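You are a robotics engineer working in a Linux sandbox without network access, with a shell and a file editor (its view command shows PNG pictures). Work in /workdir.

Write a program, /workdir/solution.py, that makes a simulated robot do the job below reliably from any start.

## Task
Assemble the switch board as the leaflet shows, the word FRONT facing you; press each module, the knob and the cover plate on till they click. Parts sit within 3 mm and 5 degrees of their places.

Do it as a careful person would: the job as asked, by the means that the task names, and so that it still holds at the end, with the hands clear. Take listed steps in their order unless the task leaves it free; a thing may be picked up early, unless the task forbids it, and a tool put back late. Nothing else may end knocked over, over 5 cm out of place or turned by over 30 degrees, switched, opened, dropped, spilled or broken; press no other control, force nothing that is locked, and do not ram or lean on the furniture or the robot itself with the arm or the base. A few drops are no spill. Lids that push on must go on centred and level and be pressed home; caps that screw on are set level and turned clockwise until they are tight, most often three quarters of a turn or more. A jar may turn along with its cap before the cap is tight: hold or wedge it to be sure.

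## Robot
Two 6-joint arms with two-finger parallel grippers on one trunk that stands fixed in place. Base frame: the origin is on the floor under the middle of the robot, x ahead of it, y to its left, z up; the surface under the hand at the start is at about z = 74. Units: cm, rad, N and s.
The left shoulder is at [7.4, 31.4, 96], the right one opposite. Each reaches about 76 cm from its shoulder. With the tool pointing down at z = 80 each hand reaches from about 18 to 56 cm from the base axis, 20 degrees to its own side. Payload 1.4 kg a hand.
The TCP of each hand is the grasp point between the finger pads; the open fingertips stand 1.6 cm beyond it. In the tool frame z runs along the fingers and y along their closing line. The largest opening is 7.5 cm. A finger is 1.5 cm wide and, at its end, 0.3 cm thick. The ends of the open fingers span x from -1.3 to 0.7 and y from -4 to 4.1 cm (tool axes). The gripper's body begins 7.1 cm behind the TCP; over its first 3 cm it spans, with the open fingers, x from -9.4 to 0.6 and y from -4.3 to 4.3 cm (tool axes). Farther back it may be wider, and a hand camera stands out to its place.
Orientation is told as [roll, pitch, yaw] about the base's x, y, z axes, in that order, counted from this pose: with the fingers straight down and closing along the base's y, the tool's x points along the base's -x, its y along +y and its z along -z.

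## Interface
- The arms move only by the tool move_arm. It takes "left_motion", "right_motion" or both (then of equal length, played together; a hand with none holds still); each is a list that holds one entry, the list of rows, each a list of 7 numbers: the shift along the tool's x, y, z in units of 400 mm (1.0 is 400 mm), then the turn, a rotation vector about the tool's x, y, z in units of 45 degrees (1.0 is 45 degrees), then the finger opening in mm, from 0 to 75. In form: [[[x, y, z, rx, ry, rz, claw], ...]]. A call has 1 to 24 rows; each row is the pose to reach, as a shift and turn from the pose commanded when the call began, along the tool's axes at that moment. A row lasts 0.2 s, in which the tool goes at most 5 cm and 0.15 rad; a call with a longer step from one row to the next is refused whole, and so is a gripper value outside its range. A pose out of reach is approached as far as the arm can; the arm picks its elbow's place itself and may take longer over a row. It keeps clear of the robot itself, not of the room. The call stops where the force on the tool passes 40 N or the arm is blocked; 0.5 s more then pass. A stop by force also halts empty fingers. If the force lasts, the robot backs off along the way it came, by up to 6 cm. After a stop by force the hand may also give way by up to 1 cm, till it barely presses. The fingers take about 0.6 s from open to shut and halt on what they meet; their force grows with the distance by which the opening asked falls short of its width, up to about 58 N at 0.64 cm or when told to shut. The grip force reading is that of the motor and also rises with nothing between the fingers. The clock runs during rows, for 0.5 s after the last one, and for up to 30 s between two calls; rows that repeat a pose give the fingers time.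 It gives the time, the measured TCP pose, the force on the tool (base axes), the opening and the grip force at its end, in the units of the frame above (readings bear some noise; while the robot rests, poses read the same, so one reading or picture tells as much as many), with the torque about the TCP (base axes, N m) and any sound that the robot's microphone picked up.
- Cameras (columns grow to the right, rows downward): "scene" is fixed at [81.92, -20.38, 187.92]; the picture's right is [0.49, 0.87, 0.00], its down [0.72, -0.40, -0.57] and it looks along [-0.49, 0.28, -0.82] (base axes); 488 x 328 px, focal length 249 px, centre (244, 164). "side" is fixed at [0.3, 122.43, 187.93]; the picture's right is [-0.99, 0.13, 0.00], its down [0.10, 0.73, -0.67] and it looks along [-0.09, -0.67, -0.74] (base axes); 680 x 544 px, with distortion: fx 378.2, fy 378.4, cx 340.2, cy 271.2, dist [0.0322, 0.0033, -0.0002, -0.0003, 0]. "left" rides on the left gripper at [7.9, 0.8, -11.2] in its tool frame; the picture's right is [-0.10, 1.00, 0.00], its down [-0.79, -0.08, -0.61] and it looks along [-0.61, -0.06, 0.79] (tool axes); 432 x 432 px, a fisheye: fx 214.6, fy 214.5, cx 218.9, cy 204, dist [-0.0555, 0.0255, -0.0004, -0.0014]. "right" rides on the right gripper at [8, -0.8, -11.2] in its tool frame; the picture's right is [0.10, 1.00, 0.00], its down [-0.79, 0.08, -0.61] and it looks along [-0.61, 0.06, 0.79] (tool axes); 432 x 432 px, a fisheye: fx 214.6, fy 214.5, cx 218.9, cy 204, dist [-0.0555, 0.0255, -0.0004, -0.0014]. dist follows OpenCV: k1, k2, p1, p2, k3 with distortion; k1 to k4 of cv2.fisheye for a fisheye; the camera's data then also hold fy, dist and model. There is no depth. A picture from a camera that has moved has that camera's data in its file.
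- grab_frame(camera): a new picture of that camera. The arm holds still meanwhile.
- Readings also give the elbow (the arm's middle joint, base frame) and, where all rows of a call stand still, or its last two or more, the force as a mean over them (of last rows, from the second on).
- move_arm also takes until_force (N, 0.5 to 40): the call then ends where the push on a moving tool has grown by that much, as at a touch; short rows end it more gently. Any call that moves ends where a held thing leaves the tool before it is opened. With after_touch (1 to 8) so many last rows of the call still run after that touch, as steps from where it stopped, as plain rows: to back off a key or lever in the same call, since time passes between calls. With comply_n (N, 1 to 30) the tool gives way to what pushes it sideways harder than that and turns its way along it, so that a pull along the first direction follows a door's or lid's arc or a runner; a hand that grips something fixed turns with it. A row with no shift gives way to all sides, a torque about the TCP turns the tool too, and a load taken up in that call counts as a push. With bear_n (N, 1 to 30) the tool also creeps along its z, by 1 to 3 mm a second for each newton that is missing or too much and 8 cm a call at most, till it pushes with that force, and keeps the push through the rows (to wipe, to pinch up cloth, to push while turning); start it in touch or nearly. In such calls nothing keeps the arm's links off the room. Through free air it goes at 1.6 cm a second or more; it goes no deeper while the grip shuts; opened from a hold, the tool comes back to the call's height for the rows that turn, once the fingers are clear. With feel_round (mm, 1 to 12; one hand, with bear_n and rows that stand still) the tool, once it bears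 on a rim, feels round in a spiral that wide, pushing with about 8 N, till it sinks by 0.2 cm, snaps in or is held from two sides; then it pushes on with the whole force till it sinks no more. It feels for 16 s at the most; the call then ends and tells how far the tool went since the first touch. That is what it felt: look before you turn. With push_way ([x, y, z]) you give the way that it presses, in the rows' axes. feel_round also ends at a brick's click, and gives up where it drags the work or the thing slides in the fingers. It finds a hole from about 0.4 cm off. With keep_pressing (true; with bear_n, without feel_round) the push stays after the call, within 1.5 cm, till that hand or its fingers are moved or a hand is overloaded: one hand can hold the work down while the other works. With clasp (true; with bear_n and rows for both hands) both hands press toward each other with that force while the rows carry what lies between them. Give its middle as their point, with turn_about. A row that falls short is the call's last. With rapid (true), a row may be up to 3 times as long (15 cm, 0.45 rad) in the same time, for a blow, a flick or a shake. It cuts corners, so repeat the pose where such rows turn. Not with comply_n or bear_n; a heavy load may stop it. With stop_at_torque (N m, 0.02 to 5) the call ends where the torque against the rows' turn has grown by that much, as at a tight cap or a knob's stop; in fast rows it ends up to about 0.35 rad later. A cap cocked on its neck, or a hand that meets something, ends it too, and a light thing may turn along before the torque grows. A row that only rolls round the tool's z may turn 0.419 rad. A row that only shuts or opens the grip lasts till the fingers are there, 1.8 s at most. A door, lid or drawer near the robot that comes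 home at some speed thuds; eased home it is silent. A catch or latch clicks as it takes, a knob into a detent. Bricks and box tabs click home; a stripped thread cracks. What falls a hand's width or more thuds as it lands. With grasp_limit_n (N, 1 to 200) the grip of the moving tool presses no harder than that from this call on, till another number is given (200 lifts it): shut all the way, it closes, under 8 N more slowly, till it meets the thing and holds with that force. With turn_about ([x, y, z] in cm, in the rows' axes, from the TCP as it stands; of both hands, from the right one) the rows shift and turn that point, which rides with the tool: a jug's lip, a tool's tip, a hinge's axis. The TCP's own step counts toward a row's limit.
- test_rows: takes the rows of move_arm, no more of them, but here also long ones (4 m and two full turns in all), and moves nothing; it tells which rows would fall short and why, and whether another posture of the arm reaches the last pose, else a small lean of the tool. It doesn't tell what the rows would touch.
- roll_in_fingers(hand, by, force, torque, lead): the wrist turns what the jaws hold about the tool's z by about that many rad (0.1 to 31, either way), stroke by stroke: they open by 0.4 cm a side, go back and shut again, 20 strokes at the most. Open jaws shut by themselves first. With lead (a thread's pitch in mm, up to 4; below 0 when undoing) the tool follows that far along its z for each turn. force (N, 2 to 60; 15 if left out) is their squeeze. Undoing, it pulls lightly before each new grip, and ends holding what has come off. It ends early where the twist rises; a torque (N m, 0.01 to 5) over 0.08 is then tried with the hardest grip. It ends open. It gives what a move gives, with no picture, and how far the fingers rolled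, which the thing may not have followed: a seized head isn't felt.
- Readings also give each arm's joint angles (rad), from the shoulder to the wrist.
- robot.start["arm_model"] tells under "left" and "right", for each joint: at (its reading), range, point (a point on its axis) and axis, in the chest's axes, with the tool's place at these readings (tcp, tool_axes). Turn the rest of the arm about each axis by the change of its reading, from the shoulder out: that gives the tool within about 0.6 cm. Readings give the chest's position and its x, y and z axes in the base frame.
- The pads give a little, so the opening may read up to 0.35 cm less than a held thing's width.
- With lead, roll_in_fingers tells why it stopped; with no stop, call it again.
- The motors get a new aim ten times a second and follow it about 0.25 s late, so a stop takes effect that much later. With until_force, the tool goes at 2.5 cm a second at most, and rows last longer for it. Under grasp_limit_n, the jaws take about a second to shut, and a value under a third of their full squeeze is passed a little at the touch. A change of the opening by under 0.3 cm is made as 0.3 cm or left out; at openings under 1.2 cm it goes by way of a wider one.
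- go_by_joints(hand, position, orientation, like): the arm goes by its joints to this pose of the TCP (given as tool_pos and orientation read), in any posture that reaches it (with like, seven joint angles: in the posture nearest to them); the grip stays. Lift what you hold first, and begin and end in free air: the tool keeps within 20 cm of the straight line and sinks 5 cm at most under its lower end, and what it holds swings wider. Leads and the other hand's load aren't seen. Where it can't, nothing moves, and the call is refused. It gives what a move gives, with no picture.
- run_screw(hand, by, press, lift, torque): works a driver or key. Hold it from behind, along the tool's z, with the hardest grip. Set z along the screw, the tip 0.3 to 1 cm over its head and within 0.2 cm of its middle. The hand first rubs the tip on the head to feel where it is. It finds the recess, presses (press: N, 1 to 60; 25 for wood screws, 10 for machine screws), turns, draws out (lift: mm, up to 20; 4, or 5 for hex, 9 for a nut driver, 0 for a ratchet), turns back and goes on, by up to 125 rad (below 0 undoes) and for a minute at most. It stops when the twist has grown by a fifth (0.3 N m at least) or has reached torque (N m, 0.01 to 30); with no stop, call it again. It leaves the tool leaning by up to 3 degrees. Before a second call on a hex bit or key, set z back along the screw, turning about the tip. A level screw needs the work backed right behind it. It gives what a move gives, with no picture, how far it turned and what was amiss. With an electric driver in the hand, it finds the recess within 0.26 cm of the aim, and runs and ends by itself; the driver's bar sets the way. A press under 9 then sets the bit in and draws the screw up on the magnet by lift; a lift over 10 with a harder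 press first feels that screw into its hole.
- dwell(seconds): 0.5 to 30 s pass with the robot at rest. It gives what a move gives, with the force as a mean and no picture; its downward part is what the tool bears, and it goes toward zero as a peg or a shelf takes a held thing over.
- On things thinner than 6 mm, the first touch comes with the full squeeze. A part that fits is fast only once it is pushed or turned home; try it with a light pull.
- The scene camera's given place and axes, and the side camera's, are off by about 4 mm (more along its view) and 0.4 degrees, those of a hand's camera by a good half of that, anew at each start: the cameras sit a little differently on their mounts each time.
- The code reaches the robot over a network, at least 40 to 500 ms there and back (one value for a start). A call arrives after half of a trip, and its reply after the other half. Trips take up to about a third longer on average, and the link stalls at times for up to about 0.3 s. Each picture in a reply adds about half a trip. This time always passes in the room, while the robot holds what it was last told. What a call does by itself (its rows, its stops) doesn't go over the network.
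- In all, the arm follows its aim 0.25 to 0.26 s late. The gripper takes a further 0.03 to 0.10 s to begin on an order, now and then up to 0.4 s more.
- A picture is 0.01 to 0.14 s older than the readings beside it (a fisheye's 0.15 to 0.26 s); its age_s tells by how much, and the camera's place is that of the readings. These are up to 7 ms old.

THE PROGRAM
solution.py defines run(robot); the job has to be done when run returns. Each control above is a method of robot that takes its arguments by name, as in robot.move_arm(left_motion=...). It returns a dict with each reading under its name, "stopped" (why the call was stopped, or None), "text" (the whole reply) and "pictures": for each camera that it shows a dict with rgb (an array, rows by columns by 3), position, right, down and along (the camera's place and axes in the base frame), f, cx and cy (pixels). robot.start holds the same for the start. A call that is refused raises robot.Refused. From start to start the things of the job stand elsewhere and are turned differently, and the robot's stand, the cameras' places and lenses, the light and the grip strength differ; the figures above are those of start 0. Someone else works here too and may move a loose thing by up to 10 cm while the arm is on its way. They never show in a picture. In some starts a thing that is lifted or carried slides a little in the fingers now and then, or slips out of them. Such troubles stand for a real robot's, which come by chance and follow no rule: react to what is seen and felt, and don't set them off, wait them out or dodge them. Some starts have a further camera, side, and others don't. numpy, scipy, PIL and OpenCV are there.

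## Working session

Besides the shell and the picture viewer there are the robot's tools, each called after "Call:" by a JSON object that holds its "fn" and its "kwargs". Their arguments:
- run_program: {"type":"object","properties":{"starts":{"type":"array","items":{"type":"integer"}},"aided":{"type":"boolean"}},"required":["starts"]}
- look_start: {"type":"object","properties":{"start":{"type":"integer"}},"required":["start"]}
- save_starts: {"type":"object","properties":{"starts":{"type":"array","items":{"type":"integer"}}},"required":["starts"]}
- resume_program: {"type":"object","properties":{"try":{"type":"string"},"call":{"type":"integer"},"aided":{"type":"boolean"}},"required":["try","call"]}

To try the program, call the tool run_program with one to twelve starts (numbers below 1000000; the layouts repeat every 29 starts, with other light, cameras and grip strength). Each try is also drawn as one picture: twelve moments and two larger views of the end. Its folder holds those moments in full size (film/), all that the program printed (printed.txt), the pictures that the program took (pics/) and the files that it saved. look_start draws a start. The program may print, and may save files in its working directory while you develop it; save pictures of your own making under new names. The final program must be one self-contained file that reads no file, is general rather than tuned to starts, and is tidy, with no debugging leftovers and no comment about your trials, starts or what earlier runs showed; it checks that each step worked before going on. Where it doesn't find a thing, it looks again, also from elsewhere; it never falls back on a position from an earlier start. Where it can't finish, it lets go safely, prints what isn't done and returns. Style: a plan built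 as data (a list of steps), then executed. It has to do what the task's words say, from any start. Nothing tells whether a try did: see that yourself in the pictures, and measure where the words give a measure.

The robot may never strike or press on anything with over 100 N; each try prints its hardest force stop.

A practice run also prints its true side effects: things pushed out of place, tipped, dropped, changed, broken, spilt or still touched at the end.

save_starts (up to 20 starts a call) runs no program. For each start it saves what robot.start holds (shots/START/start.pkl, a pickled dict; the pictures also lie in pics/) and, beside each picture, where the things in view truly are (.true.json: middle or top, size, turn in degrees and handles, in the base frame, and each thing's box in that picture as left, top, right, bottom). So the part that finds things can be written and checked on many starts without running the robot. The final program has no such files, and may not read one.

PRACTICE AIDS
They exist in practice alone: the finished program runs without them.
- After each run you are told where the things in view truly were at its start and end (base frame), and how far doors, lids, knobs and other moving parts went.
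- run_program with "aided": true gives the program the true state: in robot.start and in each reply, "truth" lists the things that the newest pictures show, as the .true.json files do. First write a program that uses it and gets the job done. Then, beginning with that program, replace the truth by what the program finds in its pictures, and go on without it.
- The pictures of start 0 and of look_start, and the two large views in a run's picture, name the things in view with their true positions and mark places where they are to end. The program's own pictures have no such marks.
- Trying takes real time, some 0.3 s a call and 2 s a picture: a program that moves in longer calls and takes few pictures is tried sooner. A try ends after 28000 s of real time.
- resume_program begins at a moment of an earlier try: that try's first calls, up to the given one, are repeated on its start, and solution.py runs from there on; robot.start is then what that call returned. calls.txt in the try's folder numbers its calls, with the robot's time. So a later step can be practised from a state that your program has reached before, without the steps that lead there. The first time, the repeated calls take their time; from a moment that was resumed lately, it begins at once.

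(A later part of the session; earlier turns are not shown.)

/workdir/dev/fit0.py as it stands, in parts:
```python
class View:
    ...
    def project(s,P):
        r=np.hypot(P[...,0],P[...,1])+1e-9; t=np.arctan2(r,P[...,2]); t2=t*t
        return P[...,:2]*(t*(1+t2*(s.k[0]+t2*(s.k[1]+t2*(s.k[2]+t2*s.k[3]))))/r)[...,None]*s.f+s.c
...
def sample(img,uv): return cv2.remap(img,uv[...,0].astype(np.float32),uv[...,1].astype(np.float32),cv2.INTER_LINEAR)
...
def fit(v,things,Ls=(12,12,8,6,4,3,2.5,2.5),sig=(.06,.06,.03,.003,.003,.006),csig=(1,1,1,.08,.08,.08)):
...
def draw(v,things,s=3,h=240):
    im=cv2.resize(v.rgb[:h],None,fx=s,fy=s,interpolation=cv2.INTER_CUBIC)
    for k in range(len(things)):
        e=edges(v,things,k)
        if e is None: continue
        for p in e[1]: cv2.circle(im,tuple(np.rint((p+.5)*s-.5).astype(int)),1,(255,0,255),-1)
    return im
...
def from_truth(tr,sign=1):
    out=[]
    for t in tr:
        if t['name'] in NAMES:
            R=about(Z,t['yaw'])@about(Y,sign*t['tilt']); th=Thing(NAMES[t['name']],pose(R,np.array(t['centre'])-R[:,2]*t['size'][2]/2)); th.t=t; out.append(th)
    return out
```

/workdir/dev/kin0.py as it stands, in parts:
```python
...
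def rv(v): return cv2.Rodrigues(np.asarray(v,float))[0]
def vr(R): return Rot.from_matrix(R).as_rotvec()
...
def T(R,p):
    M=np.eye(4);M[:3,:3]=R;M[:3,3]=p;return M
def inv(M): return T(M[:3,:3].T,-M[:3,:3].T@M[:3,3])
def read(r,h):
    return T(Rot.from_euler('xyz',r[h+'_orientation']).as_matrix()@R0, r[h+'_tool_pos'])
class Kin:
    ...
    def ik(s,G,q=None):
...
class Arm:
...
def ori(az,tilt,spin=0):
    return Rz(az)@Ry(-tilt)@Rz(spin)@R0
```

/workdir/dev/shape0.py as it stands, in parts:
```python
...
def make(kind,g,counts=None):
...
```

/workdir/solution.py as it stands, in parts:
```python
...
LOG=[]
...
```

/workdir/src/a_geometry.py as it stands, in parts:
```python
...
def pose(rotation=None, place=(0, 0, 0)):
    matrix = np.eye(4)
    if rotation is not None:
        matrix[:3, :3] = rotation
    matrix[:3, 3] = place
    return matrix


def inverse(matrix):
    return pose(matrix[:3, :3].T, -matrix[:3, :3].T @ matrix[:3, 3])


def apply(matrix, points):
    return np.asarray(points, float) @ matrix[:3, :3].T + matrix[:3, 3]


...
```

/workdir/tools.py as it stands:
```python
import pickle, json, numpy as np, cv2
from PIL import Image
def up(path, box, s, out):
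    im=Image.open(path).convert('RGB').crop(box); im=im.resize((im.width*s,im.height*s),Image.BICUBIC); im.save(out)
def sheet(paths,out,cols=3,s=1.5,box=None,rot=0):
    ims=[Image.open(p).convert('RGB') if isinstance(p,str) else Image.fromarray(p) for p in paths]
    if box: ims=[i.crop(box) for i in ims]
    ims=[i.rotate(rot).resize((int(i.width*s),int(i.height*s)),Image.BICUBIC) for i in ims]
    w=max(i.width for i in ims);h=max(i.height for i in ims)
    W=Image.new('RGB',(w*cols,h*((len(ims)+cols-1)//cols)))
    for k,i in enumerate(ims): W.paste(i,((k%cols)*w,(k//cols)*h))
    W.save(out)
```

View /workdir/v/a.png

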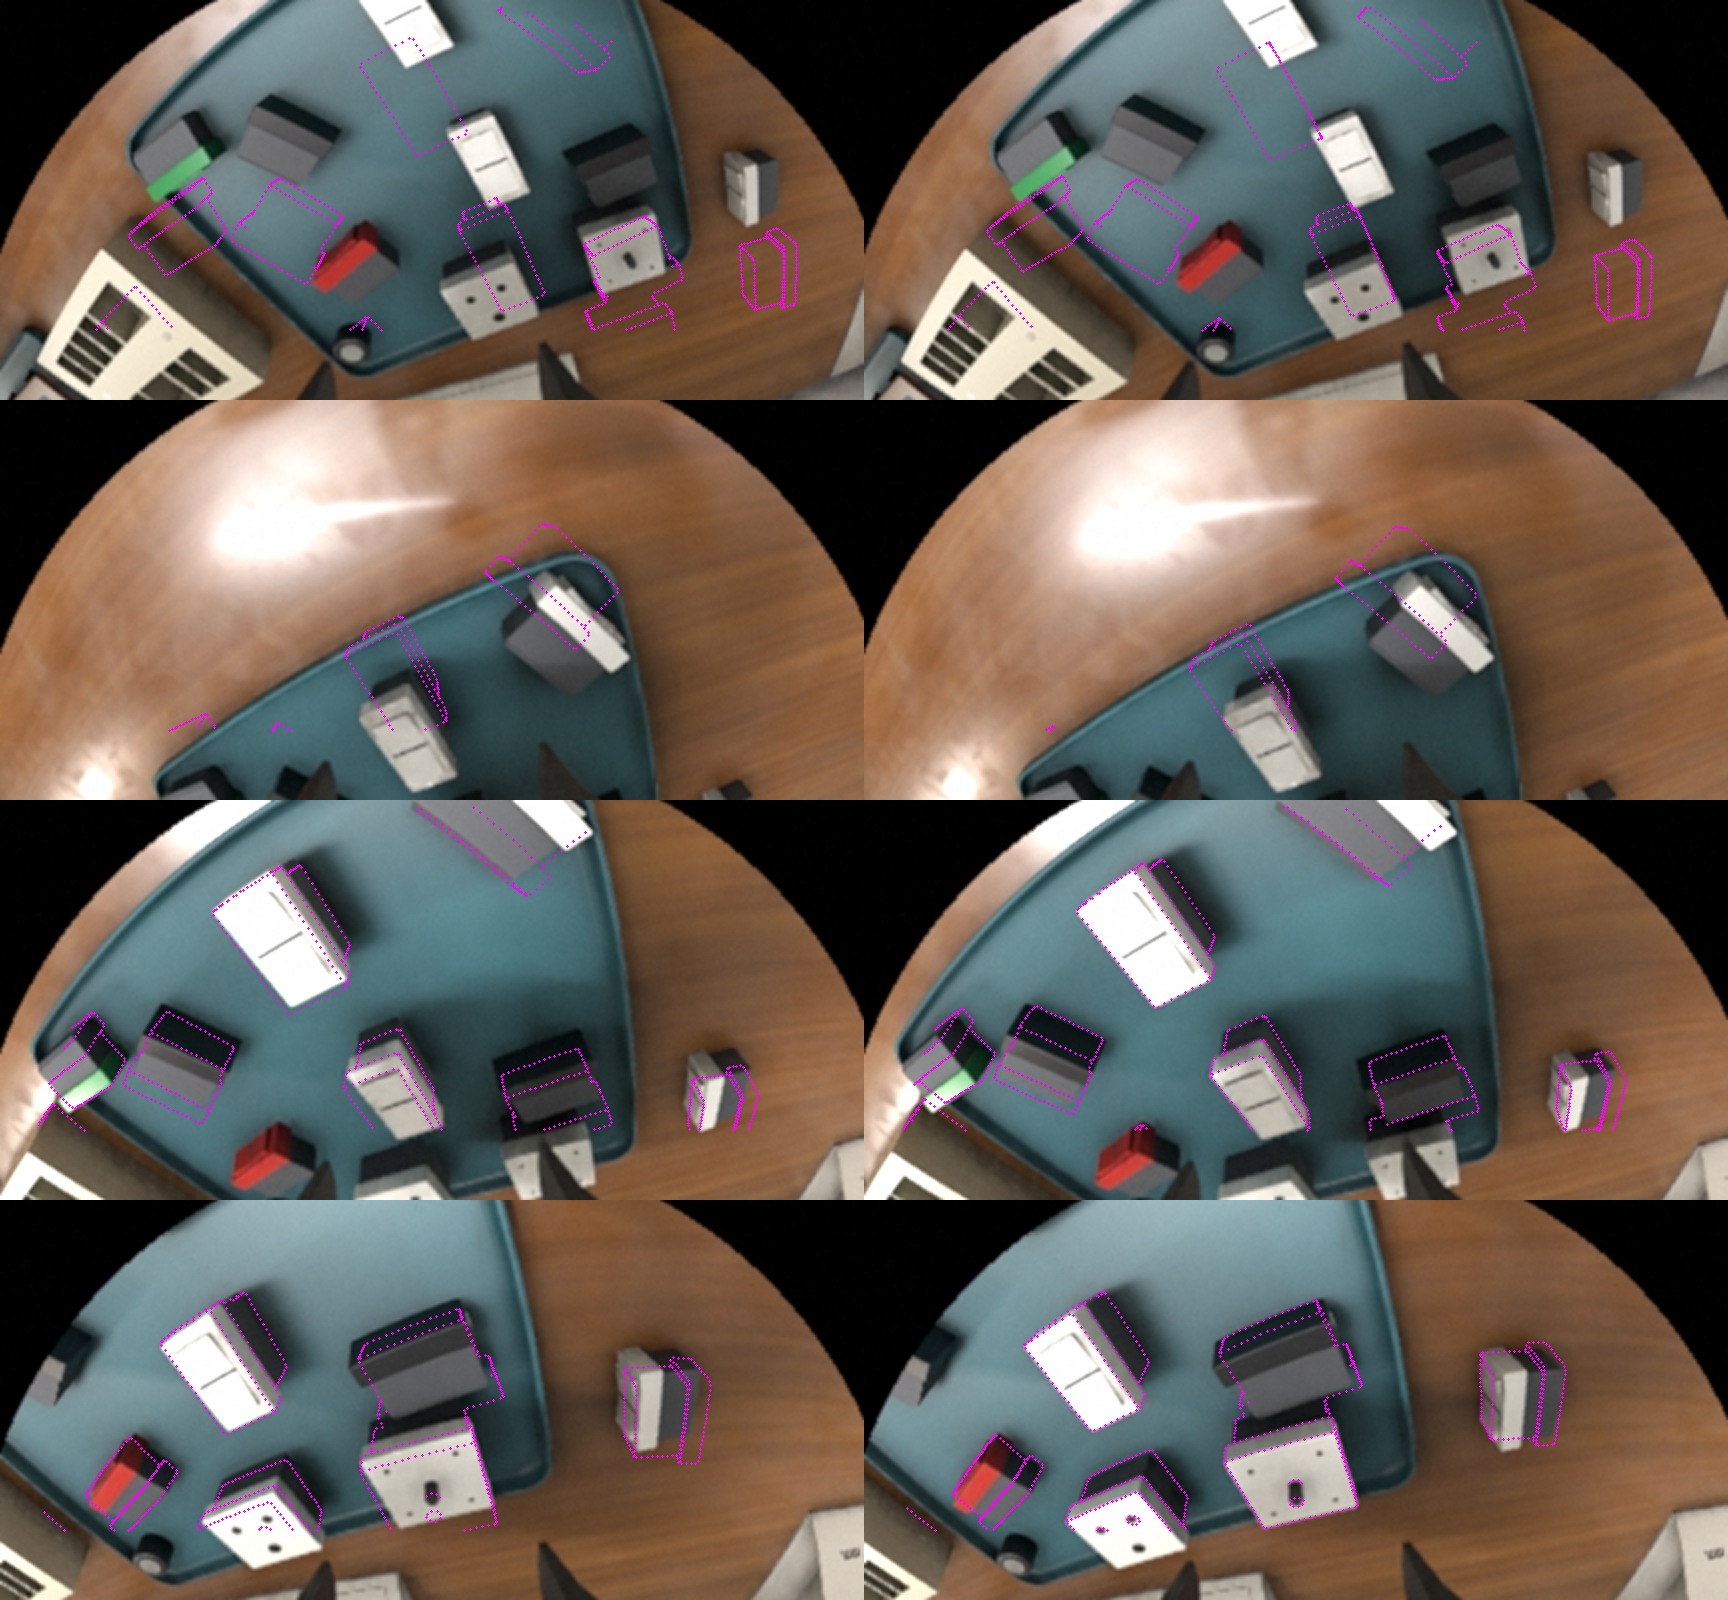

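```bash
cd /workdir; head -8 runs/005_start3/calls.txt; cat > dev/load0.py <<'E'
import pickle,sys,time
for f in ('src/a_geometry.py','dev/shape0.py','dev/fit0.py'): exec(open(f).read())
from tools import sheet
np.set_printoptions(suppress=True,precision=2,linewidth=200)
E
cat > /tmp/t.py <<'E'
exec(open('dev/load0.py').read())
exec(open('dev/kin0.py').read().split('class Kin')[0])
MT={}
for h in('left','right'):
    A=[]
    for i in range(29):
        s=pickle.load(open(f'shots/{i}/start.pkl','rb')); A.append(inverse(read(s,h))@View(s['pictures'][h]).read)
    print(np.round(np.mean(A,0),4).tolist(),np.std(A,0).max()); MT[h]=np.mean(A,0)
for st in (3,13,0):
  S,L=pickle.load(open(f'runs/005_start{st}/log.pkl','rb'))
  for h,c,r in L[:10]:
    v=View(r['pictures'][h]); Tr=v.read@inverse(MT[h]); D=inverse(c)@Tr
    th=from_truth(S['truth'],-1)
    o,res=fit(v,th,(25,25,20,15,12,8,6,4,3,2.5,2.5)); E=inverse(Tr)@v.camera@inverse(MT[h])
    print(st,h,r['pictures'][h]['age_s'],D[:3,3],np.degrees(vr(D[:3,:3])),'| true-read',E[:3,3],np.degrees(vr(E[:3,:3])),'%.2f'%np.median(abs(res)))
E
python3 /tmp/t.py
```

```text
1 2.0 s move_arm
2 5.8 s move_arm
3 6.0 s grab_frame
4 7.5 s move_arm
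5 7.6 s grab_frame
6 9.4 s move_arm
7 9.5 s grab_frame
8 11.3 s move_arm
[[-0.0976, -0.7871, -0.6091, 7.9545], [0.9952, -0.0771, -0.0599, 0.7787], [0.0002, -0.612, 0.7908, -11.1386], [0.0, 0.0, 0.0, 1.0]] 0.028926648157582033
[[0.0973, -0.787, -0.6092, 7.9649], [0.9953, 0.077, 0.0595, -0.7948], [0.0001, -0.6121, 0.7908, -11.1866], [0.0, 0.0, 0.0, 1.0]] 0.08107361964955821
3 left 0.212 [1.082 0.217 1.397] [ 0.119  3.181 -0.14 ] | true-read [-0.523  0.71  -0.079] [-2.633 -1.675  2.312] 0.98
3 left 0.222 [-0.378 -0.082 -0.542] [ 0.08  -1.678  0.185] | true-read [ 0.929  0.459 -0.039] [0.46  2.447 3.152] 0.99
3 left 0.198 [ 0.036  0.232 -0.179] [ 0.063 -0.175 -0.057] | true-read [-0.119 -0.44  -0.459] [-0.548 -3.498  1.023] 0.41
3 left 0.201 [0.2  0.1  0.11] [-0.149  0.478 -0.031] | true-read [-0.123 -0.174 -0.79 ] [-0.791 -3.465  1.243] 0.39
3 left 0.208 [ 0.04   0.12  -0.327] [ 0.037  0.056 -0.124] | true-read [-0.166 -0.274 -0.767] [-0.607 -3.404  1.019] 0.37
3 left 0.2 [-0.345  0.081 -0.401] [-0.322 -0.736  0.013] | true-read [ 0.012 -0.041 -0.838] [-0.453 -3.425  1.137] 0.37
3 right 0.236 [-0.055  0.058 -0.293] [-0.056 -0.219  0.088] | true-read [-0.631  0.124  0.696] [ 0.777 -0.683 -5.353] 0.23
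3 right 0.233 [ 0.055  0.08  -0.182] [0.07  0.098 0.121] | true-read [-0.641  0.116  0.642] [ 0.85  -0.478 -5.545] 0.29
3 right 0.218 [ 0.023  0.222 -0.114] [-0.046 -0.2   -0.041] | true-read [0.17  0.018 0.648] [ 0.46  -1.356 -4.308] 0.59
3 right 0.227 [-0.226  0.131 -0.452] [ 0.023 -0.688 -0.011] | true-read [-0.468  0.136  0.683] [ 0.503 -0.752 -5.054] 0.29
13 left 0.197 [ 0.17  -0.011 -0.054] [ 0.35  -0.154 -0.113] | true-read [-0.061  0.456 -0.114] [ 0.955 -0.246  0.641] 0.34
13 left 0.227 [0.162 0.009 0.284] [-0.057  0.667  0.043] | true-read [-0.08   0.146 -0.066] [ 0.381 -0.034  0.908] 0.34
13 left 0.222 [-0.092 -0.246 -0.103] [ 0.136 -0.074  0.1  ] | true-read [-0.013  0.302 -0.123] [ 0.678 -0.325  0.762] 0.35
13 left 0.194 [ 0.458 -0.091  0.245] [-0.134  0.91   0.101] | true-read [-0.049  0.297 -0.188] [ 0.352 -0.099  0.704] 0.37
13 left 0.223 [ 0.067  0.202 -0.33 ] [-0.074 -0.22  -0.311] | true-read [ 0.014  0.292 -0.238] [ 0.758 -0.339  1.017] 0.29
13 left 0.194 [ 0.168 -0.049 -0.025] [ 0.054 -0.366  0.061] | true-read [-0.105  0.28  -0.185] [ 0.782 -0.123  1.036] 0.26
13 left 0.2 [-0.163  0.032 -0.176] [ 0.019 -0.392 -0.091] | true-read [-0.033  0.43  -0.134] [ 0.981 -0.07   0.97 ] 0.34
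13 left 0.208 [-0.127 -0.117 -0.26 ] [ 0.157 -0.06   0.024] | true-read [-0.018  0.322 -0.17 ] [ 0.911 -0.185  1.064] 0.26
13 right 0.17 [-0.126 -0.112 -0.058] [-0.185 -0.427  0.386] | true-read [ 0.46  -0.632 -0.192] [-0.387  2.095  2.029] 0.21
13 right 0.2 [-0.133 -0.135 -0.104] [ 0.118 -0.161  0.133] | true-read [ 0.434 -0.718 -0.052] [-0.409  2.406  1.936] 0.34
0 left 0.201 [ 0.007  0.027 -0.095] [0.418 0.028 0.19 ] | true-read [ 0.138  0.371 -0.458] [0.128 0.192 2.622] 0.28
0 left 0.192 [-0.05  -0.038  0.219] [0.027 0.328 0.155] | true-read [ 0.588  0.202 -0.387] [ 0.437 -0.962  1.694] 0.45
0 left 0.182 [ 0.02   0.061 -0.016] [0.134 0.027 0.091] | true-read [ 0.19   0.284 -0.495] [ 0.46  -0.309  2.937] 0.26
0 left 0.177 [-0.109  0.049 -0.137] [-0.105 -0.126  0.191] | true-read [ 0.233  0.132 -0.547] [-0.316  0.288  2.763] 0.34
0 left 0.175 [0.333 0.059 0.116] [ 0.276  0.206 -0.079] | true-read [ 0.177  0.277 -0.445] [-0.25   0.337  2.719] 0.33
0 left 0.185 [-0.178 -0.082 -0.226] [ 0.144 -0.347  0.283] | true-read [ 0.19   0.114 -0.408] [-0.278  0.634  2.768] 0.24
0 left 0.206 [ 0.222 -0.069  0.268] [0.218 0.376 0.012] | true-read [ 0.199  0.164 -0.357] [-0.218  0.815  2.747] 0.33
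0 left 0.178 [ 0.381 -0.016  0.39 ] [ 0.232  0.375 -0.058] | true-read [ 0.155  0.309 -0.338] [-0.229  0.639  2.633] 0.33
0 right 0.202 [ 0.071 -0.135 -0.191] [-0.109 -0.391  0.285] | true-read [-0.353  0.013  0.424] [ 1.03   0.96  -4.069] 0.47
0 right 0.22 [0.293 0.019 0.137] [0.019 0.649 0.174] | true-read [-0.315 -0.073 -0.786] [-3.229 -0.539 -1.661] 0.94
```

```bash
cd /workdir; cat > dev/dims.py <<'E'
exec(open('dev/load0.py').read())
import glob
data=[]
for st,use in ((3,(2,3,4,5,6,7,8,9)),(13,range(13)),(0,range(9))):
  S,L=pickle.load(open(f'runs/005_start{st}/log.pkl','rb'))
  for i in use:
    h,c,r=L[i]; v=View(r['pictures'][h]); th=from_truth(S['truth'],-1)
    o,res=fit(v,th,(25,25,20,15,12,8,6,4,3,2.5,2.5),sig=(.1,.1,.03,.003,.003,.01))
    if np.median(abs(res))<.62: data.append((v,th))
keys=[k for k in G if k not in('rw','rl','screw','dot','doty','hl','cw')]
for outer in range(4):
    n=len(keys)+1; HH=np.eye(n)*4; bb=np.zeros(n); allr=[]
    base={k:make(k,G) for k in NAMES.values()}
    dP={k:np.stack([(make(k,{**G,q:G[q]+1e-3},base[k].counts).points-base[k].points)*1e3 for q in keys],-1) for k in base}
    for v,th in data:
        for t in th: t.shape=base[t.kind]
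        obs,res=fit(v,th,(4,3,2.5),sig=(.1,.1,.03,.003,.003,.01)); allr.append(res)
        m=6+6*len(th); H=np.zeros((m+n,m+n)); b=np.zeros(m+n); Ci=inverse(v.camera)
        H[:m,:m]+=np.diag(1/np.array([1,1,1,.08,.08,.08]+[.1,.1,.03,.003,.003,.01]*len(th))**2)
        for k,idx,q,nn,w in obs:
            t=th[k]; Pw=apply(t.pose,t.shape.points[idx]); Pc=apply(Ci,Pw); uv=v.project(Pc)
            g=np.stack([((v.project(Pc+1e-3*a)-uv)*nn).sum(1)*1e3 for a in np.eye(3)],1)@Ci[:3,:3]
            r=((q-uv)*nn).sum(1); W=w/(1+(r/.9)**2)**2
            pol=np.sign(sample(v.image,(q-nn*1.5)[None])[0].sum(1)-sample(v.image,(q+nn*1.5)[None])[0].sum(1))
            J=np.c_[-g,-np.cross(Pw-v.camera[:3,3],g),g,np.cross(Pw-t.pose[:3,3],g),np.einsum('ni,nik->nk',g@t.pose[:3,:3],dP[t.kind][idx]),pol]; ii=np.r_[0:6,6+6*k:12+6*k,m:m+n]
            H[np.ix_(ii,ii)]+=J.T@(J*W[:,None]); b[ii]+=J.T@(W*r)
        K=np.linalg.solve(H[:m,:m],H[:m,m:]); HH+=H[m:,m:]-H[m:,:m]@K; bb+=b[m:]
    x=np.linalg.solve(HH,bb); sd=np.sqrt(np.diag(np.linalg.inv(HH)))
    for q,d in zip(keys,x): G[q]+=d
    print(np.median(abs(np.concatenate(allr))),'bias',x[-1])
print({q:'%.3f(%.3f)'%(G[q],s) for q,s in zip(keys,sd)})
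sheet([draw(*data[i],2,200) for i in (2,5,17,19,-1,-2)],'v/a.png',2,1)
from PIL import Image
a=Image.open('runs/005_start0/pics/'+sorted(f for f in __import__('os').listdir('runs/005_start0/pics') if f.endswith('png'))[11]).crop((140,15,250,115)).resize((770,700),Image.LANCZOS)
b=Image.fromarray(data[3][0].rgb).crop((165,90,345,175)).resize((1260,595),Image.LANCZOS)
W=Image.new('RGB',(2030,700));W.paste(a,(0,0));W.paste(b,(770,0));W.resize((1450,500)).save('v/b.png')
E
python3 dev/dims.py
```

```text
0.31423834433717435 bias 0.036827116127142547
0.2582320493047515 bias 0.04047856414135079
0.23957437716261343 bias 0.04628232209858717
0.23799460567943495 bias 0.04668704328559759
{'hw': '2.183(0.005)', 'bw': '1.776(0.012)', 'bl': '3.989(0.014)', 'bh': '2.208(0.009)', 'top': '3.240(0.008)', 'dw': '4.445(0.014)', 'dl': '4.511(0.016)', 'dbw': '4.032(0.025)', 'dbl': '3.878(0.025)', 'pitch': '2.251(0.003)', 'sw': '1.946(0.008)', 'sl': '4.115(0.010)', 'row': '3.853(0.006)', 'dsw': '4.194(0.015)', 'ey': '1.172(0.032)', 'ed': '0.687(0.041)', 'py': '-0.875(0.018)', 'px': '0.954(0.014)', 'pd': '0.492(0.021)', 'shaft': '0.430(0.030)', 'kd': '2.691(0.034)', 'kh': '1.670(0.034)', 'kg': '1.592(0.026)', 'ww': '13.968(0.032)', 'wl': '4.836(0.021)', 'wrow': '3.863(0.010)', 'cl': '16.915(0.045)'}
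```

View /workdir/v/a.png

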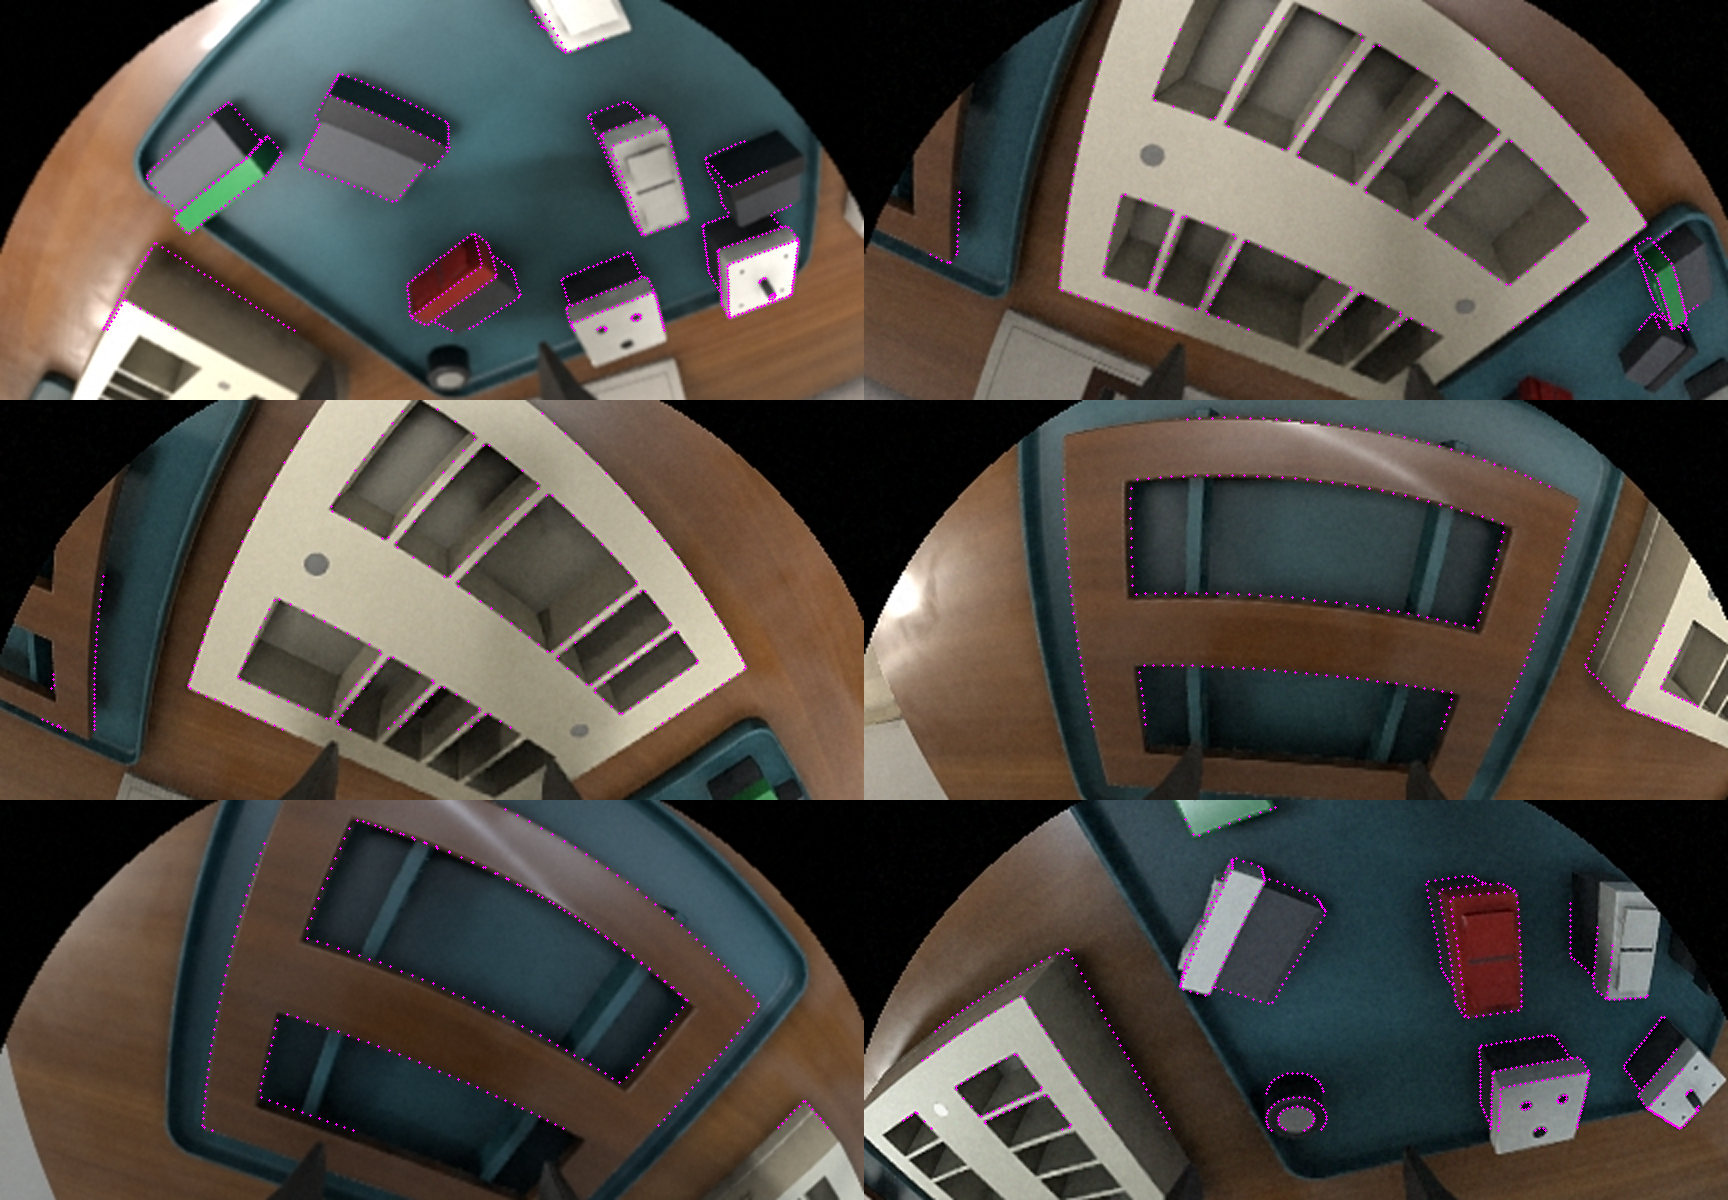

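View /workdir/v/b.png

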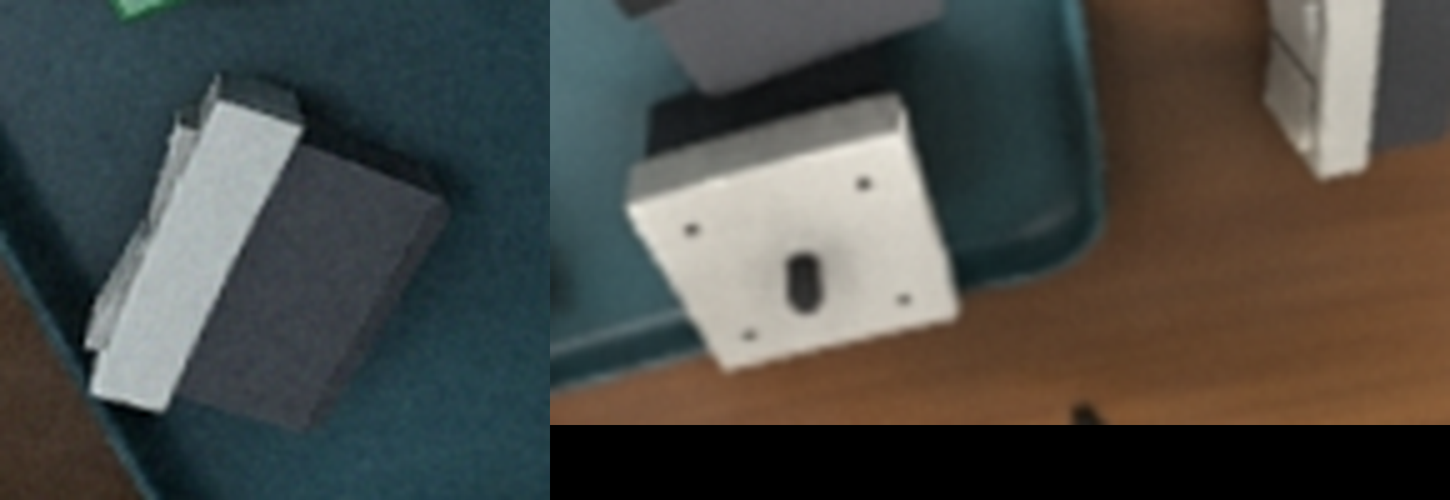

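```bash
cd /workdir; cat > dev/e3.py <<'E'
def run(robot):
    S=robot.start; h='left'; A=Arm(robot,h); K=Kin(S,h); LOG=[]; PIC=[]
    def rec(tag,r):
        LOG.append((tag,A.cmd.copy(),read(r,h),r['clock'],np.array(r[h+'_ft_force']),np.array(r[h+'_joint angles']),r[h+'_finger_gap'],r[h+'_finger_force'],r['text']))
    def go(tag,G,**k): rec(tag,A.go(G,**k))
    def dw(tag,t=.5): rec(tag,robot.dwell(seconds=t))
    B=T(ori(-90,0),[33,12,84])
    go('a',B,step=2.5);dw('a');dw('a');dw('a',2)
    for ax in range(3):
        for d in [1,2,3,4,5,6,5,4,3,2,1,0,-1,-2,-1,0]:
            G=B.copy();G[ax,3]+=d*.15; go('s%d'%ax,G)
    for k,d in enumerate(([3,0,0],[0,3,0],[-3,0,2],[0,-3,-2])):
        G=B.copy();G[:3,3]+=d; go('pre',G); go('back',B)
        rows=[]
        for i in range(12):
            a=(1-i/11)*(-1)**(i//2)
            D=inv(B)@T(rv(np.array([.012,.012,.012])*a)@B[:3,:3],B[:3,3]+np.array([.5,.5,.5])*a)
            rows.append([*map(float,D[:3,3]/40),*map(float,vr(D[:3,:3])/(math.pi/4)),75.])
        rec('dith',robot.move_arm(left_motion=[rows]))
    G=B.copy();G[2,3]=77.5;go('dn',G,gap=0,hold=3)
    G=B.copy();G[2,3]=73.5;go('touch',G,step=.4,until_force=4); dw('t')
    go('still',A.cmd.copy())
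    for i in range(8):
        G=A.cmd.copy();G[2,3]-=.3;go('push',G)
    go('up',B)
    go('still',B)
    G=B.copy();G[2,3]=77;go('dn',G)
    go('bear',G,bear_n=20,hold=14)
    go('after',A.cmd.copy())
    G=A.cmd.copy();G[2,3]+=3;go('up3',G)
    A.cmd=read(A.last,h)
    for hh in('left','right'):
        a=A if hh=='left' else Arm(robot,hh)
        a.go(T(ori(0,80),[58,32 if hh=='left' else -32,108]),step=2.5,ang=.08,hold=4)
        for g in(75,45,20,0):
            r=a.go(a.cmd.copy(),gap=g,hold=4); PIC.append((hh,r[hh+'_finger_gap'],read(r,hh),robot.grab_frame(camera=hh)['pictures'][hh]))
    pickle.dump((S,LOG,PIC),open('log.pkl','wb'))
E
cat dev/kin0.py dev/e3.py > solution.py
```

```text
(no output)
```

Call:
{"fn": "run_program", "kwargs": {"starts": [3]}}

```text
start 3: the program ran to its end; ended at 120 s after 101 calls; force stops 0; side effects: none; picture: runs/006_start3/film.png
truly, at the start (base frame, cm): switch board frame middle [51.6, -13.8, 76.0], turned 91.0 degrees; white switch module middle [52.8, 14.8, 76.1], turned -90.0 degrees; white switch module middle [43.6, 22.3, 75.5], turned -63.0 degrees; black blank module middle [47.1, 6.5, 75.4], turned -66.0 degrees; white switch module middle [60.5, 30.7, 75.1], turned 90.0 degrees; fan regulator module middle [61.0, 19.8, 76.5], turned -90.0 degrees; green pilot light module middle [43.4, 1.3, 75.4], turned 171.0 degrees; red switch module middle [55.9, 5.1, 75.5], turned 12.0 degrees; three-pin outlet module middle [61.0, 11.3, 76.0], turned -90.0 degrees; white switch module middle [44.6, 14.8, 76.1], turned -90.0 degrees; black blank module middle [56.4, 21.0, 75.4], turned 6.0 degrees; round fan knob middle [61.6, 0.7, 75.2], turned -15.0 degrees; brown cover plate middle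 [52.0, -37.8, 76.6], turned -97.0 degrees; yellow t-shirt middle [40.4, 61.7, 76.8], its own corners (two of the hem, then the upper outer ends) [[38.1, 56.6, 74.1], [32.6, 66.8, 74.2], [32.2, 66.1, 74.2], [45.1, 59.3, 74.1]], the middle of its top edge [46.2, 66.5, 74.5], 19% lying open; cover tray middle [52.0, -37.8, 75.1], turned -97.0 degrees; module tray middle [52.8, 11.8, 74.7], turned -90.0 degrees
truly, at the end (base frame, cm): switch board frame middle [51.6, -13.8, 76.0], turned 91.0 degrees; white switch module middle [52.8, 14.8, 76.1], turned -90.0 degrees; white switch module middle [43.6, 22.3, 75.5], turned -63.0 degrees; black blank module middle [47.1, 6.5, 75.4], turned -66.0 degrees; white switch module middle [60.5, 30.7, 75.1], turned 90.0 degrees; fan regulator module middle [61.0, 19.8, 76.5], turned -90.0 degrees; green pilot light module middle [43.4, 1.3, 75.4], turned 171.0 degrees; red switch module middle [55.9, 5.1, 75.5], turned 12.0 degrees; three-pin outlet module middle [61.0, 11.3, 76.0], turned -90.0 degrees; white switch module middle [44.6, 14.8, 76.1], turned -90.0 degrees; black blank module middle [56.4, 21.0, 75.4], turned 6.0 degrees; round fan knob middle [61.6, 0.7, 75.2], turned -15.0 degrees; brown cover plate middle [52.0, -37.8, 76.6], turned -97.0 degrees; cover tray middle [52.0, -37.8, 75.1], turned -97.0 degrees; module tray middle [52.8, 11.8, 74.7], turned -90.0 degrees; switch board leaflet middle [79.0, -7.5, 87.3], turned -95.0 degrees
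STOP stopped in row 8 (left hand): the force on the tool changed by as much as was asked; the commanded pose now lies on the row's line, as far along as the tool got
```

```bash
cd /workdir; cat > /tmp/t.py <<'E'
exec(open('dev/kin0.py').read())
np.set_printoptions(suppress=True,precision=2,linewidth=200)
S,LOG,PIC=pickle.load(open('runs/006_start3/log.pkl','rb'))
K=Kin(S,'left'); B=T(ori(-90,0),[33,12,84])
for tag,c,m,t,f,q,g,gf,tx in LOG:
    if tag=='pre': continue
    qc=K.ik(c,q[[0,1,3,4,5,6]])[0]; qm=K.ik(m,q[[0,1,3,4,5,6]])[0]
    print(tag,t,'cmd',c[:3,3]-B[:3,3],'m',m[:3,3]-B[:3,3],'dq',np.round((qm-qc)*1000).astype(int),f, *([g,gf] if tag[0] not in 'sa' else []))
for i in (-3,-14): print([l for l in LOG[i][-1].split('\n') if not l.startswith(('left_','right_','chest','clock'))])
print([(p[0],p[1]) for p in PIC])
from tools import sheet
sheet([p[3]['rgb'] for p in PIC],'v/a.png',4,1.3,box=(70,120,380,340))
E
python3 /tmp/t.py
```

```text
a 3.4 cmd [0. 0. 0.] m [-0.11  0.22  0.11] dq [-5 -3  0 10 -3  4] [-5.3  4.  -0.8]
a 4.6 cmd [0. 0. 0.] m [-0.1   0.19  0.13] dq [-4 -4  0  9 -2  5] [-1.3  1.4 -0.2]
a 5.7 cmd [0. 0. 0.] m [-0.09  0.18  0.13] dq [-4 -3 -1  9 -2  5] [-1.1  1.8  0.7]
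a 8.4 cmd [0. 0. 0.] m [-0.09  0.17  0.13] dq [-4 -3 -1  9 -2  5] [-1.   0.5  0.2]
s0 9.2 cmd [0.15 0.   0.  ] m [0.09 0.08 0.11] dq [-3 -1 -3  8 -3  6] [-0.8  0.6  0.6]
s0 10.1 cmd [0.3 0.  0. ] m [ 0.29 -0.01  0.14] dq [-1 -2 -4  6 -3  5] [0.3 0.3 0.1]
s0 10.9 cmd [0.45 0.   0.  ] m [0.38 0.04 0.11] dq [-2 -3 -1  6 -4  3] [-4.3  3.4  0.9]
s0 11.8 cmd [0.6 0.  0. ] m [0.47 0.   0.08] dq [ 1 -2 -1  6 -3  5] [-1.4  1.6  0.3]
s0 12.7 cmd [0.75 0.   0.  ] m [ 0.63 -0.04  0.15] dq [ 1 -4  0  5 -3  5] [-2.8  0.5  0.7]
s0 13.5 cmd [0.9 0.  0. ] m [ 0.81 -0.06  0.14] dq [ 1 -2 -4  8 -4  4] [-4.1  2.8 -0.4]
s0 14.4 cmd [0.75 0.   0.  ] m [ 0.81 -0.08  0.15] dq [-1  1 -9  8 -3  3] [ 0.5 -0.3  1. ]
s0 15.2 cmd [0.6 0.  0. ] m [ 0.61  0.03 -0.04] dq [-2  5 -5  5 -2 -2] [ 2.8 -2.1 -0.2]
s0 16.1 cmd [0.45 0.   0.  ] m [ 0.46  0.09 -0.03] dq [-3  4 -5  7 -3 -4] [ 2.4 -1.5  0.2]
s0 17.1 cmd [0.3 0.  0. ] m [ 0.31  0.19 -0.11] dq [-5  4 -1  4 -2 -6] [ 1.9 -0.4  0. ]
s0 17.9 cmd [0.15 0.   0.  ] m [ 0.16  0.12 -0.1 ] dq [-4  5 -3  4 -3 -4] [ 2.  -0.6  0.1]
s0 18.8 cmd [0. 0. 0.] m [ 0.05  0.09 -0.09] dq [-4  6 -5  5 -3 -4] [ 2.3 -0.3 -0.1]
s0 19.6 cmd [-0.15  0.    0.  ] m [-0.13  0.04 -0.05] dq [-3  6 -6  7 -3 -3] [ 2.6 -1.6 -0.9]
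s0 20.5 cmd [-0.3  0.   0. ] m [-0.17  0.09 -0.09] dq [-6  9 -8  6 -3 -6] [ 2.1 -1.5 -0.5]
s0 21.4 cmd [-0.15  0.    0.  ] m [-0.09  0.23 -0.12] dq [-8  5 -1  3 -3 -6] [-4.2  2.6 -0.5]
s0 22.2 cmd [0. 0. 0.] m [-0.11  0.13 -0.11] dq [-2  2  3  1 -2  0] [-0.9  1.3 -0.8]
s1 23.1 cmd [0.   0.15 0.  ] m [-0.05  0.19 -0.1 ] dq [-2  3  0  1 -3  2] [ 1.9 -2.1  0.2]
s1 23.9 cmd [0.  0.3 0. ] m [-0.03  0.24 -0.11] dq [ 1  7 -5  3 -2  3] [ 0.8 -1.7 -0.3]
s1 24.8 cmd [0.   0.45 0.  ] m [-0.15  0.4  -0.11] dq [ 2  5 -2  4 -3  4] [ 0.3 -0.6  0. ]
s1 25.6 cmd [0.  0.6 0. ] m [-0.11  0.55 -0.13] dq [ 2  6 -3  3 -3  3] [ 1.8 -3.7 -0.3]
s1 26.5 cmd [0.   0.75 0.  ] m [-0.12  0.7  -0.16] dq [ 2  7 -2  2 -3  4] [ 2.3 -1.2  0.3]
s1 27.3 cmd [0.  0.9 0. ] m [-0.1   0.86 -0.11] dq [ 2  5 -2  2 -2  4] [ 0.7 -1.2 -0.8]
s1 28.2 cmd [0.   0.75 0.  ] m [-0.12  0.84 -0.11] dq [-1  2  3  0 -2  1] [-0.2 -0.4 -0.1]
s1 29.0 cmd [0.  0.6 0. ] m [-0.09  0.76 -0.09] dq [-3 -1  5 -1 -3 -4] [-1.2  1.   0.7]
s1 29.9 cmd [0.   0.45 0.  ] m [0.02 0.55 0.02] dq [-4 -2  2  1 -3 -6] [-0.5  1.1 -0.3]
s1 30.7 cmd [0.  0.3 0. ] m [0.04 0.45 0.05] dq [-5 -5  4 -1 -2 -5] [-0.5  1.8 -0.4]
s1 31.6 cmd [0.   0.15 0.  ] m [-0.01  0.28  0.04] dq [-4 -5  6 -2 -2 -4] [0.2 1.3 0.3]
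s1 32.4 cmd [0. 0. 0.] m [0.05 0.15 0.07] dq [-5 -5  4 -1 -2 -5] [-0.1  1.2  0.2]
s1 33.3 cmd [ 0.   -0.15  0.  ] m [ 0.04 -0.03  0.08] dq [-4 -5  3  0 -2 -5] [-4.   4.6  0.2]
s1 34.1 cmd [ 0.  -0.3  0. ] m [ 0.06 -0.21  0.1 ] dq [-4 -4  1  1 -2 -4] [-2.9  3.4 -1.3]
s1 35.0 cmd [ 0.   -0.15  0.  ] m [ 0.09 -0.19  0.11] dq [-2 -3 -1  0 -3 -2] [-0.1  0.7 -0.2]
s1 35.8 cmd [0. 0. 0.] m [ 0.1  -0.07  0.06] dq [-2  1 -5  1 -3  0] [ 0.9 -1.  -0.4]
s2 36.7 cmd [0.   0.   0.15] m [ 0.03 -0.07  0.09] dq [ 0  4 -3  0 -3  1] [ 0.1  0.3 -0.9]
s2 37.5 cmd [0.  0.  0.3] m [-0.07 -0.08  0.11] dq [ 2  6 -1 -2 -3  1] [-2.6  3.5 -1.1]
s2 38.4 cmd [0.   0.   0.45] m [-0.06  0.07  0.17] dq [-1  6  3 -5 -2  0] [ 0.3  0.4 -0.1]
s2 39.2 cmd [0.  0.  0.6] m [-0.09  0.08  0.3 ] dq [-2  7  3 -4 -3  0] [ 2.1 -1.9 -0.4]
s2 40.1 cmd [0.   0.   0.75] m [-0.13  0.11  0.45] dq [-2  7  4 -2 -3  0] [-0.2  0.1 -1.4]
s2 41.0 cmd [0.  0.  0.9] m [-0.11  0.03  0.67] dq [ 0  6  2 -1 -3  0] [-2.   0.7 -0.9]
s2 41.8 cmd [0.   0.   0.75] m [-0.07  0.06  0.67] dq [-1  3  0  2 -2  1] [-0.5  0.2 -0.4]
s2 42.7 cmd [0.  0.  0.6] m [-0.06 -0.01  0.65] dq [ 0  0 -3  5 -3  0] [ 1.4 -1.7  1. ]
s2 43.5 cmd [0.   0.   0.45] m [-0.06 -0.04  0.56] dq [ 0 -1 -3  6 -4  0] [-1.   0.7 -0.1]
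s2 44.4 cmd [0.  0.  0.3] m [0.02 0.   0.52] dq [-2 -5 -2  5 -3  0] [ 0.2 -0.1  0.3]
s2 45.2 cmd [0.   0.   0.15] m [ 0.06 -0.07  0.36] dq [-1 -3 -6  6 -3  1] [ 0.6 -0.3  1. ]
s2 46.1 cmd [0. 0. 0.] m [ 0.07 -0.04  0.23] dq [-2 -5 -3  4 -3  0] [ 1.1 -1.5  1.4]
s2 47.0 cmd [ 0.    0.   -0.15] m [ 0.06 -0.04  0.06] dq [-1 -5 -3  4 -2  1] [ 0.5 -0.1  1.4]
s2 47.8 cmd [ 0.   0.  -0.3] m [ 0.03 -0.04 -0.11] dq [-1 -4 -3  5 -3  1] [-0.3 -0.4  0.8]
s2 48.7 cmd [ 0.    0.   -0.15] m [ 0.04 -0.02 -0.08] dq [-2 -2 -1  0 -3  0] [ 1.4 -0.2 -0.3]
s2 49.5 cmd [0. 0. 0.] m [-0.02  0.03 -0.08] dq [-2  1  2 -3 -3  0] [-0.1 -0.3  0. ]
back 51.2 cmd [0. 0. 0.] m [ 0.    0.   -0.17] dq [-1  7 -3  1 -2 -3] [ 3.8 -1.9 -0.1] 7.51 0.1
dith 54.3 cmd [0. 0. 0.] m [0.09 0.05 0.02] dq [-2 -1  1 -2  0 -5] [ 1.5 -1.8 -1.3] 7.51 0.0
back 56.0 cmd [0. 0. 0.] m [-0.04  0.19  0.1 ] dq [ -3 -11  12  -5   0  -4] [-2.6  4.1  0. ] 7.51 0.0
dith 59.1 cmd [0. 0. 0.] m [ 0.05 -0.07  0.04] dq [ 1  0 -1 -1  0 -1] [-0.1 -1.4  0.5] 7.51 0.0
back 61.2 cmd [-0.  0.  0.] m [-0.25  0.09  0.03] dq [ 2 -5  7  3 -1  4] [-3.3  1.7  1. ] 7.51 0.1
dith 64.2 cmd [-0.  0.  0.] m [ 0.02 -0.1   0.  ] dq [ 1  1 -2  0 -2 -1] [ 0.7 -0.2  0. ] 7.51 0.0
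back 66.3 cmd [0. 0. 0.] m [-0.01 -0.18 -0.15] dq [ 3  3  2 -9 -2  3] [ 3.1 -2.8 -0.5] 7.51 0.1
dith 69.4 cmd [0. 0. 0.] m [-0.02 -0.01  0.01] dq [ 0  1 -2  2 -1  0] [ 0.6 -1.   0. ] 7.51 0.0
dn 71.0 cmd [ 0.   0.  -6.5] m [ 0.06 -0.01 -6.29] dq [-2 -5 -3  7 -2  0] [-0.2  0.4  1. ] 0.0 42.8
touch 73.3 cmd [ 0.    0.05 -8.43] m [ 0.    0.05 -8.43] dq [0 0 0 0 0 0] [ 1.8 -2.1 -0.9] 0.0 43.0
t 74.5 cmd [ 0.    0.05 -8.43] m [-0.04  0.01 -8.44] dq [ 2  1 -1  1  2  2] [0.3 0.  0.3] 0.0 43.0
still 75.3 cmd [ 0.    0.05 -8.43] m [-0.04  0.01 -8.44] dq [ 2  1 -1  1  2  2] [ 0.5 -0.5  0.2]
push 76.1 cmd [ 0.    0.05 -8.73] m [ 0.   -0.03 -8.5 ] dq [ 2 -7  0  5  0  2] [0.8 0.5 4.1] 0.0 42.7
push 77.0 cmd [ 0.    0.05 -9.03] m [ 0.   -0.04 -8.49] dq [  2 -15  -2  15   0   0] [-0.4  0.6  4.2] 0.0 43.3
push 77.8 cmd [ 0.    0.05 -9.33] m [ 0.02 -0.02 -8.5 ] dq [  2 -22  -5  26   1   2] [-2.1 -0.1  6.5] 0.0 43.4
push 78.7 cmd [ 0.    0.05 -9.63] m [ 0.02 -0.03 -8.51] dq [  2 -30  -7  35   1   2] [-3.1  1.5  9.2] 0.0 43.1
push 79.6 cmd [ 0.    0.05 -9.93] m [ 0.05  0.02 -8.52] dq [  0 -37 -10  49   2   0] [-4.3  2.4 11.4] 0.0 43.6
push 80.4 cmd [  0.     0.05 -10.23] m [ 0.02 -0.02 -8.52] dq [  3 -45 -11  58   4   3] [-2.6  0.9 12.3] 0.0 42.7
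push 81.3 cmd [  0.     0.05 -10.53] m [ 0.02 -0.02 -8.53] dq [  3 -54 -12  67   4   3] [-4.   1.4 14.2] 0.0 42.8
push 82.2 cmd [  0.     0.05 -10.83] m [ 0.03 -0.01 -8.53] dq [  3 -60 -17  81   5   3] [-4.8  1.8 15.4] 0.0 44.1
up 83.8 cmd [0. 0. 0.] m [-0.04  0.09 -0.28] dq [ 0  6  4 -6  3  0] [-0.7  0.5 -2.4] 0.0 43.3
still 84.6 cmd [0. 0. 0.] m [-0.08  0.09 -0.29] dq [ 1  7  4 -5  4  1] [-0.2 -0.2 -0.7]
dn 85.7 cmd [ 0.  0. -7.] m [ 0.08 -0.07 -6.71] dq [ 2 -7 -3  6  3  1] [ 0.3 -0.1  2.2] 0.0 43.5
bear 89.4 cmd [ 0.  0. -7.] m [ 0.12 -0.11 -8.53] dq [  9  49  -2 -44  18   9] [-5.   2.4 20.8] 0.0 42.6
after 90.2 cmd [ 0.  0. -7.] m [ 0.12 -0.11 -8.53] dq [  9  49  -2 -44  18   9] [-5.8  1.3 20.4]
up3 91.1 cmd [ 0.  0. -4.] m [ 0.12 -0.09 -8.47] dq [   8  121   26 -143   17    7] [-1.3 -0.6  2.3] 0.0 43.5
["left joints allow a turn about the tool's z of: [1.047, -3.142]"]
["left joints allow a turn about the tool's z of: [1.047, -3.142]"]
[('left', 7.48), ('left', 4.49), ('left', 1.97), ('left', 0.0), ('right', 7.51), ('right', 4.49), ('right', 2.01), ('right', 0.0)]
```

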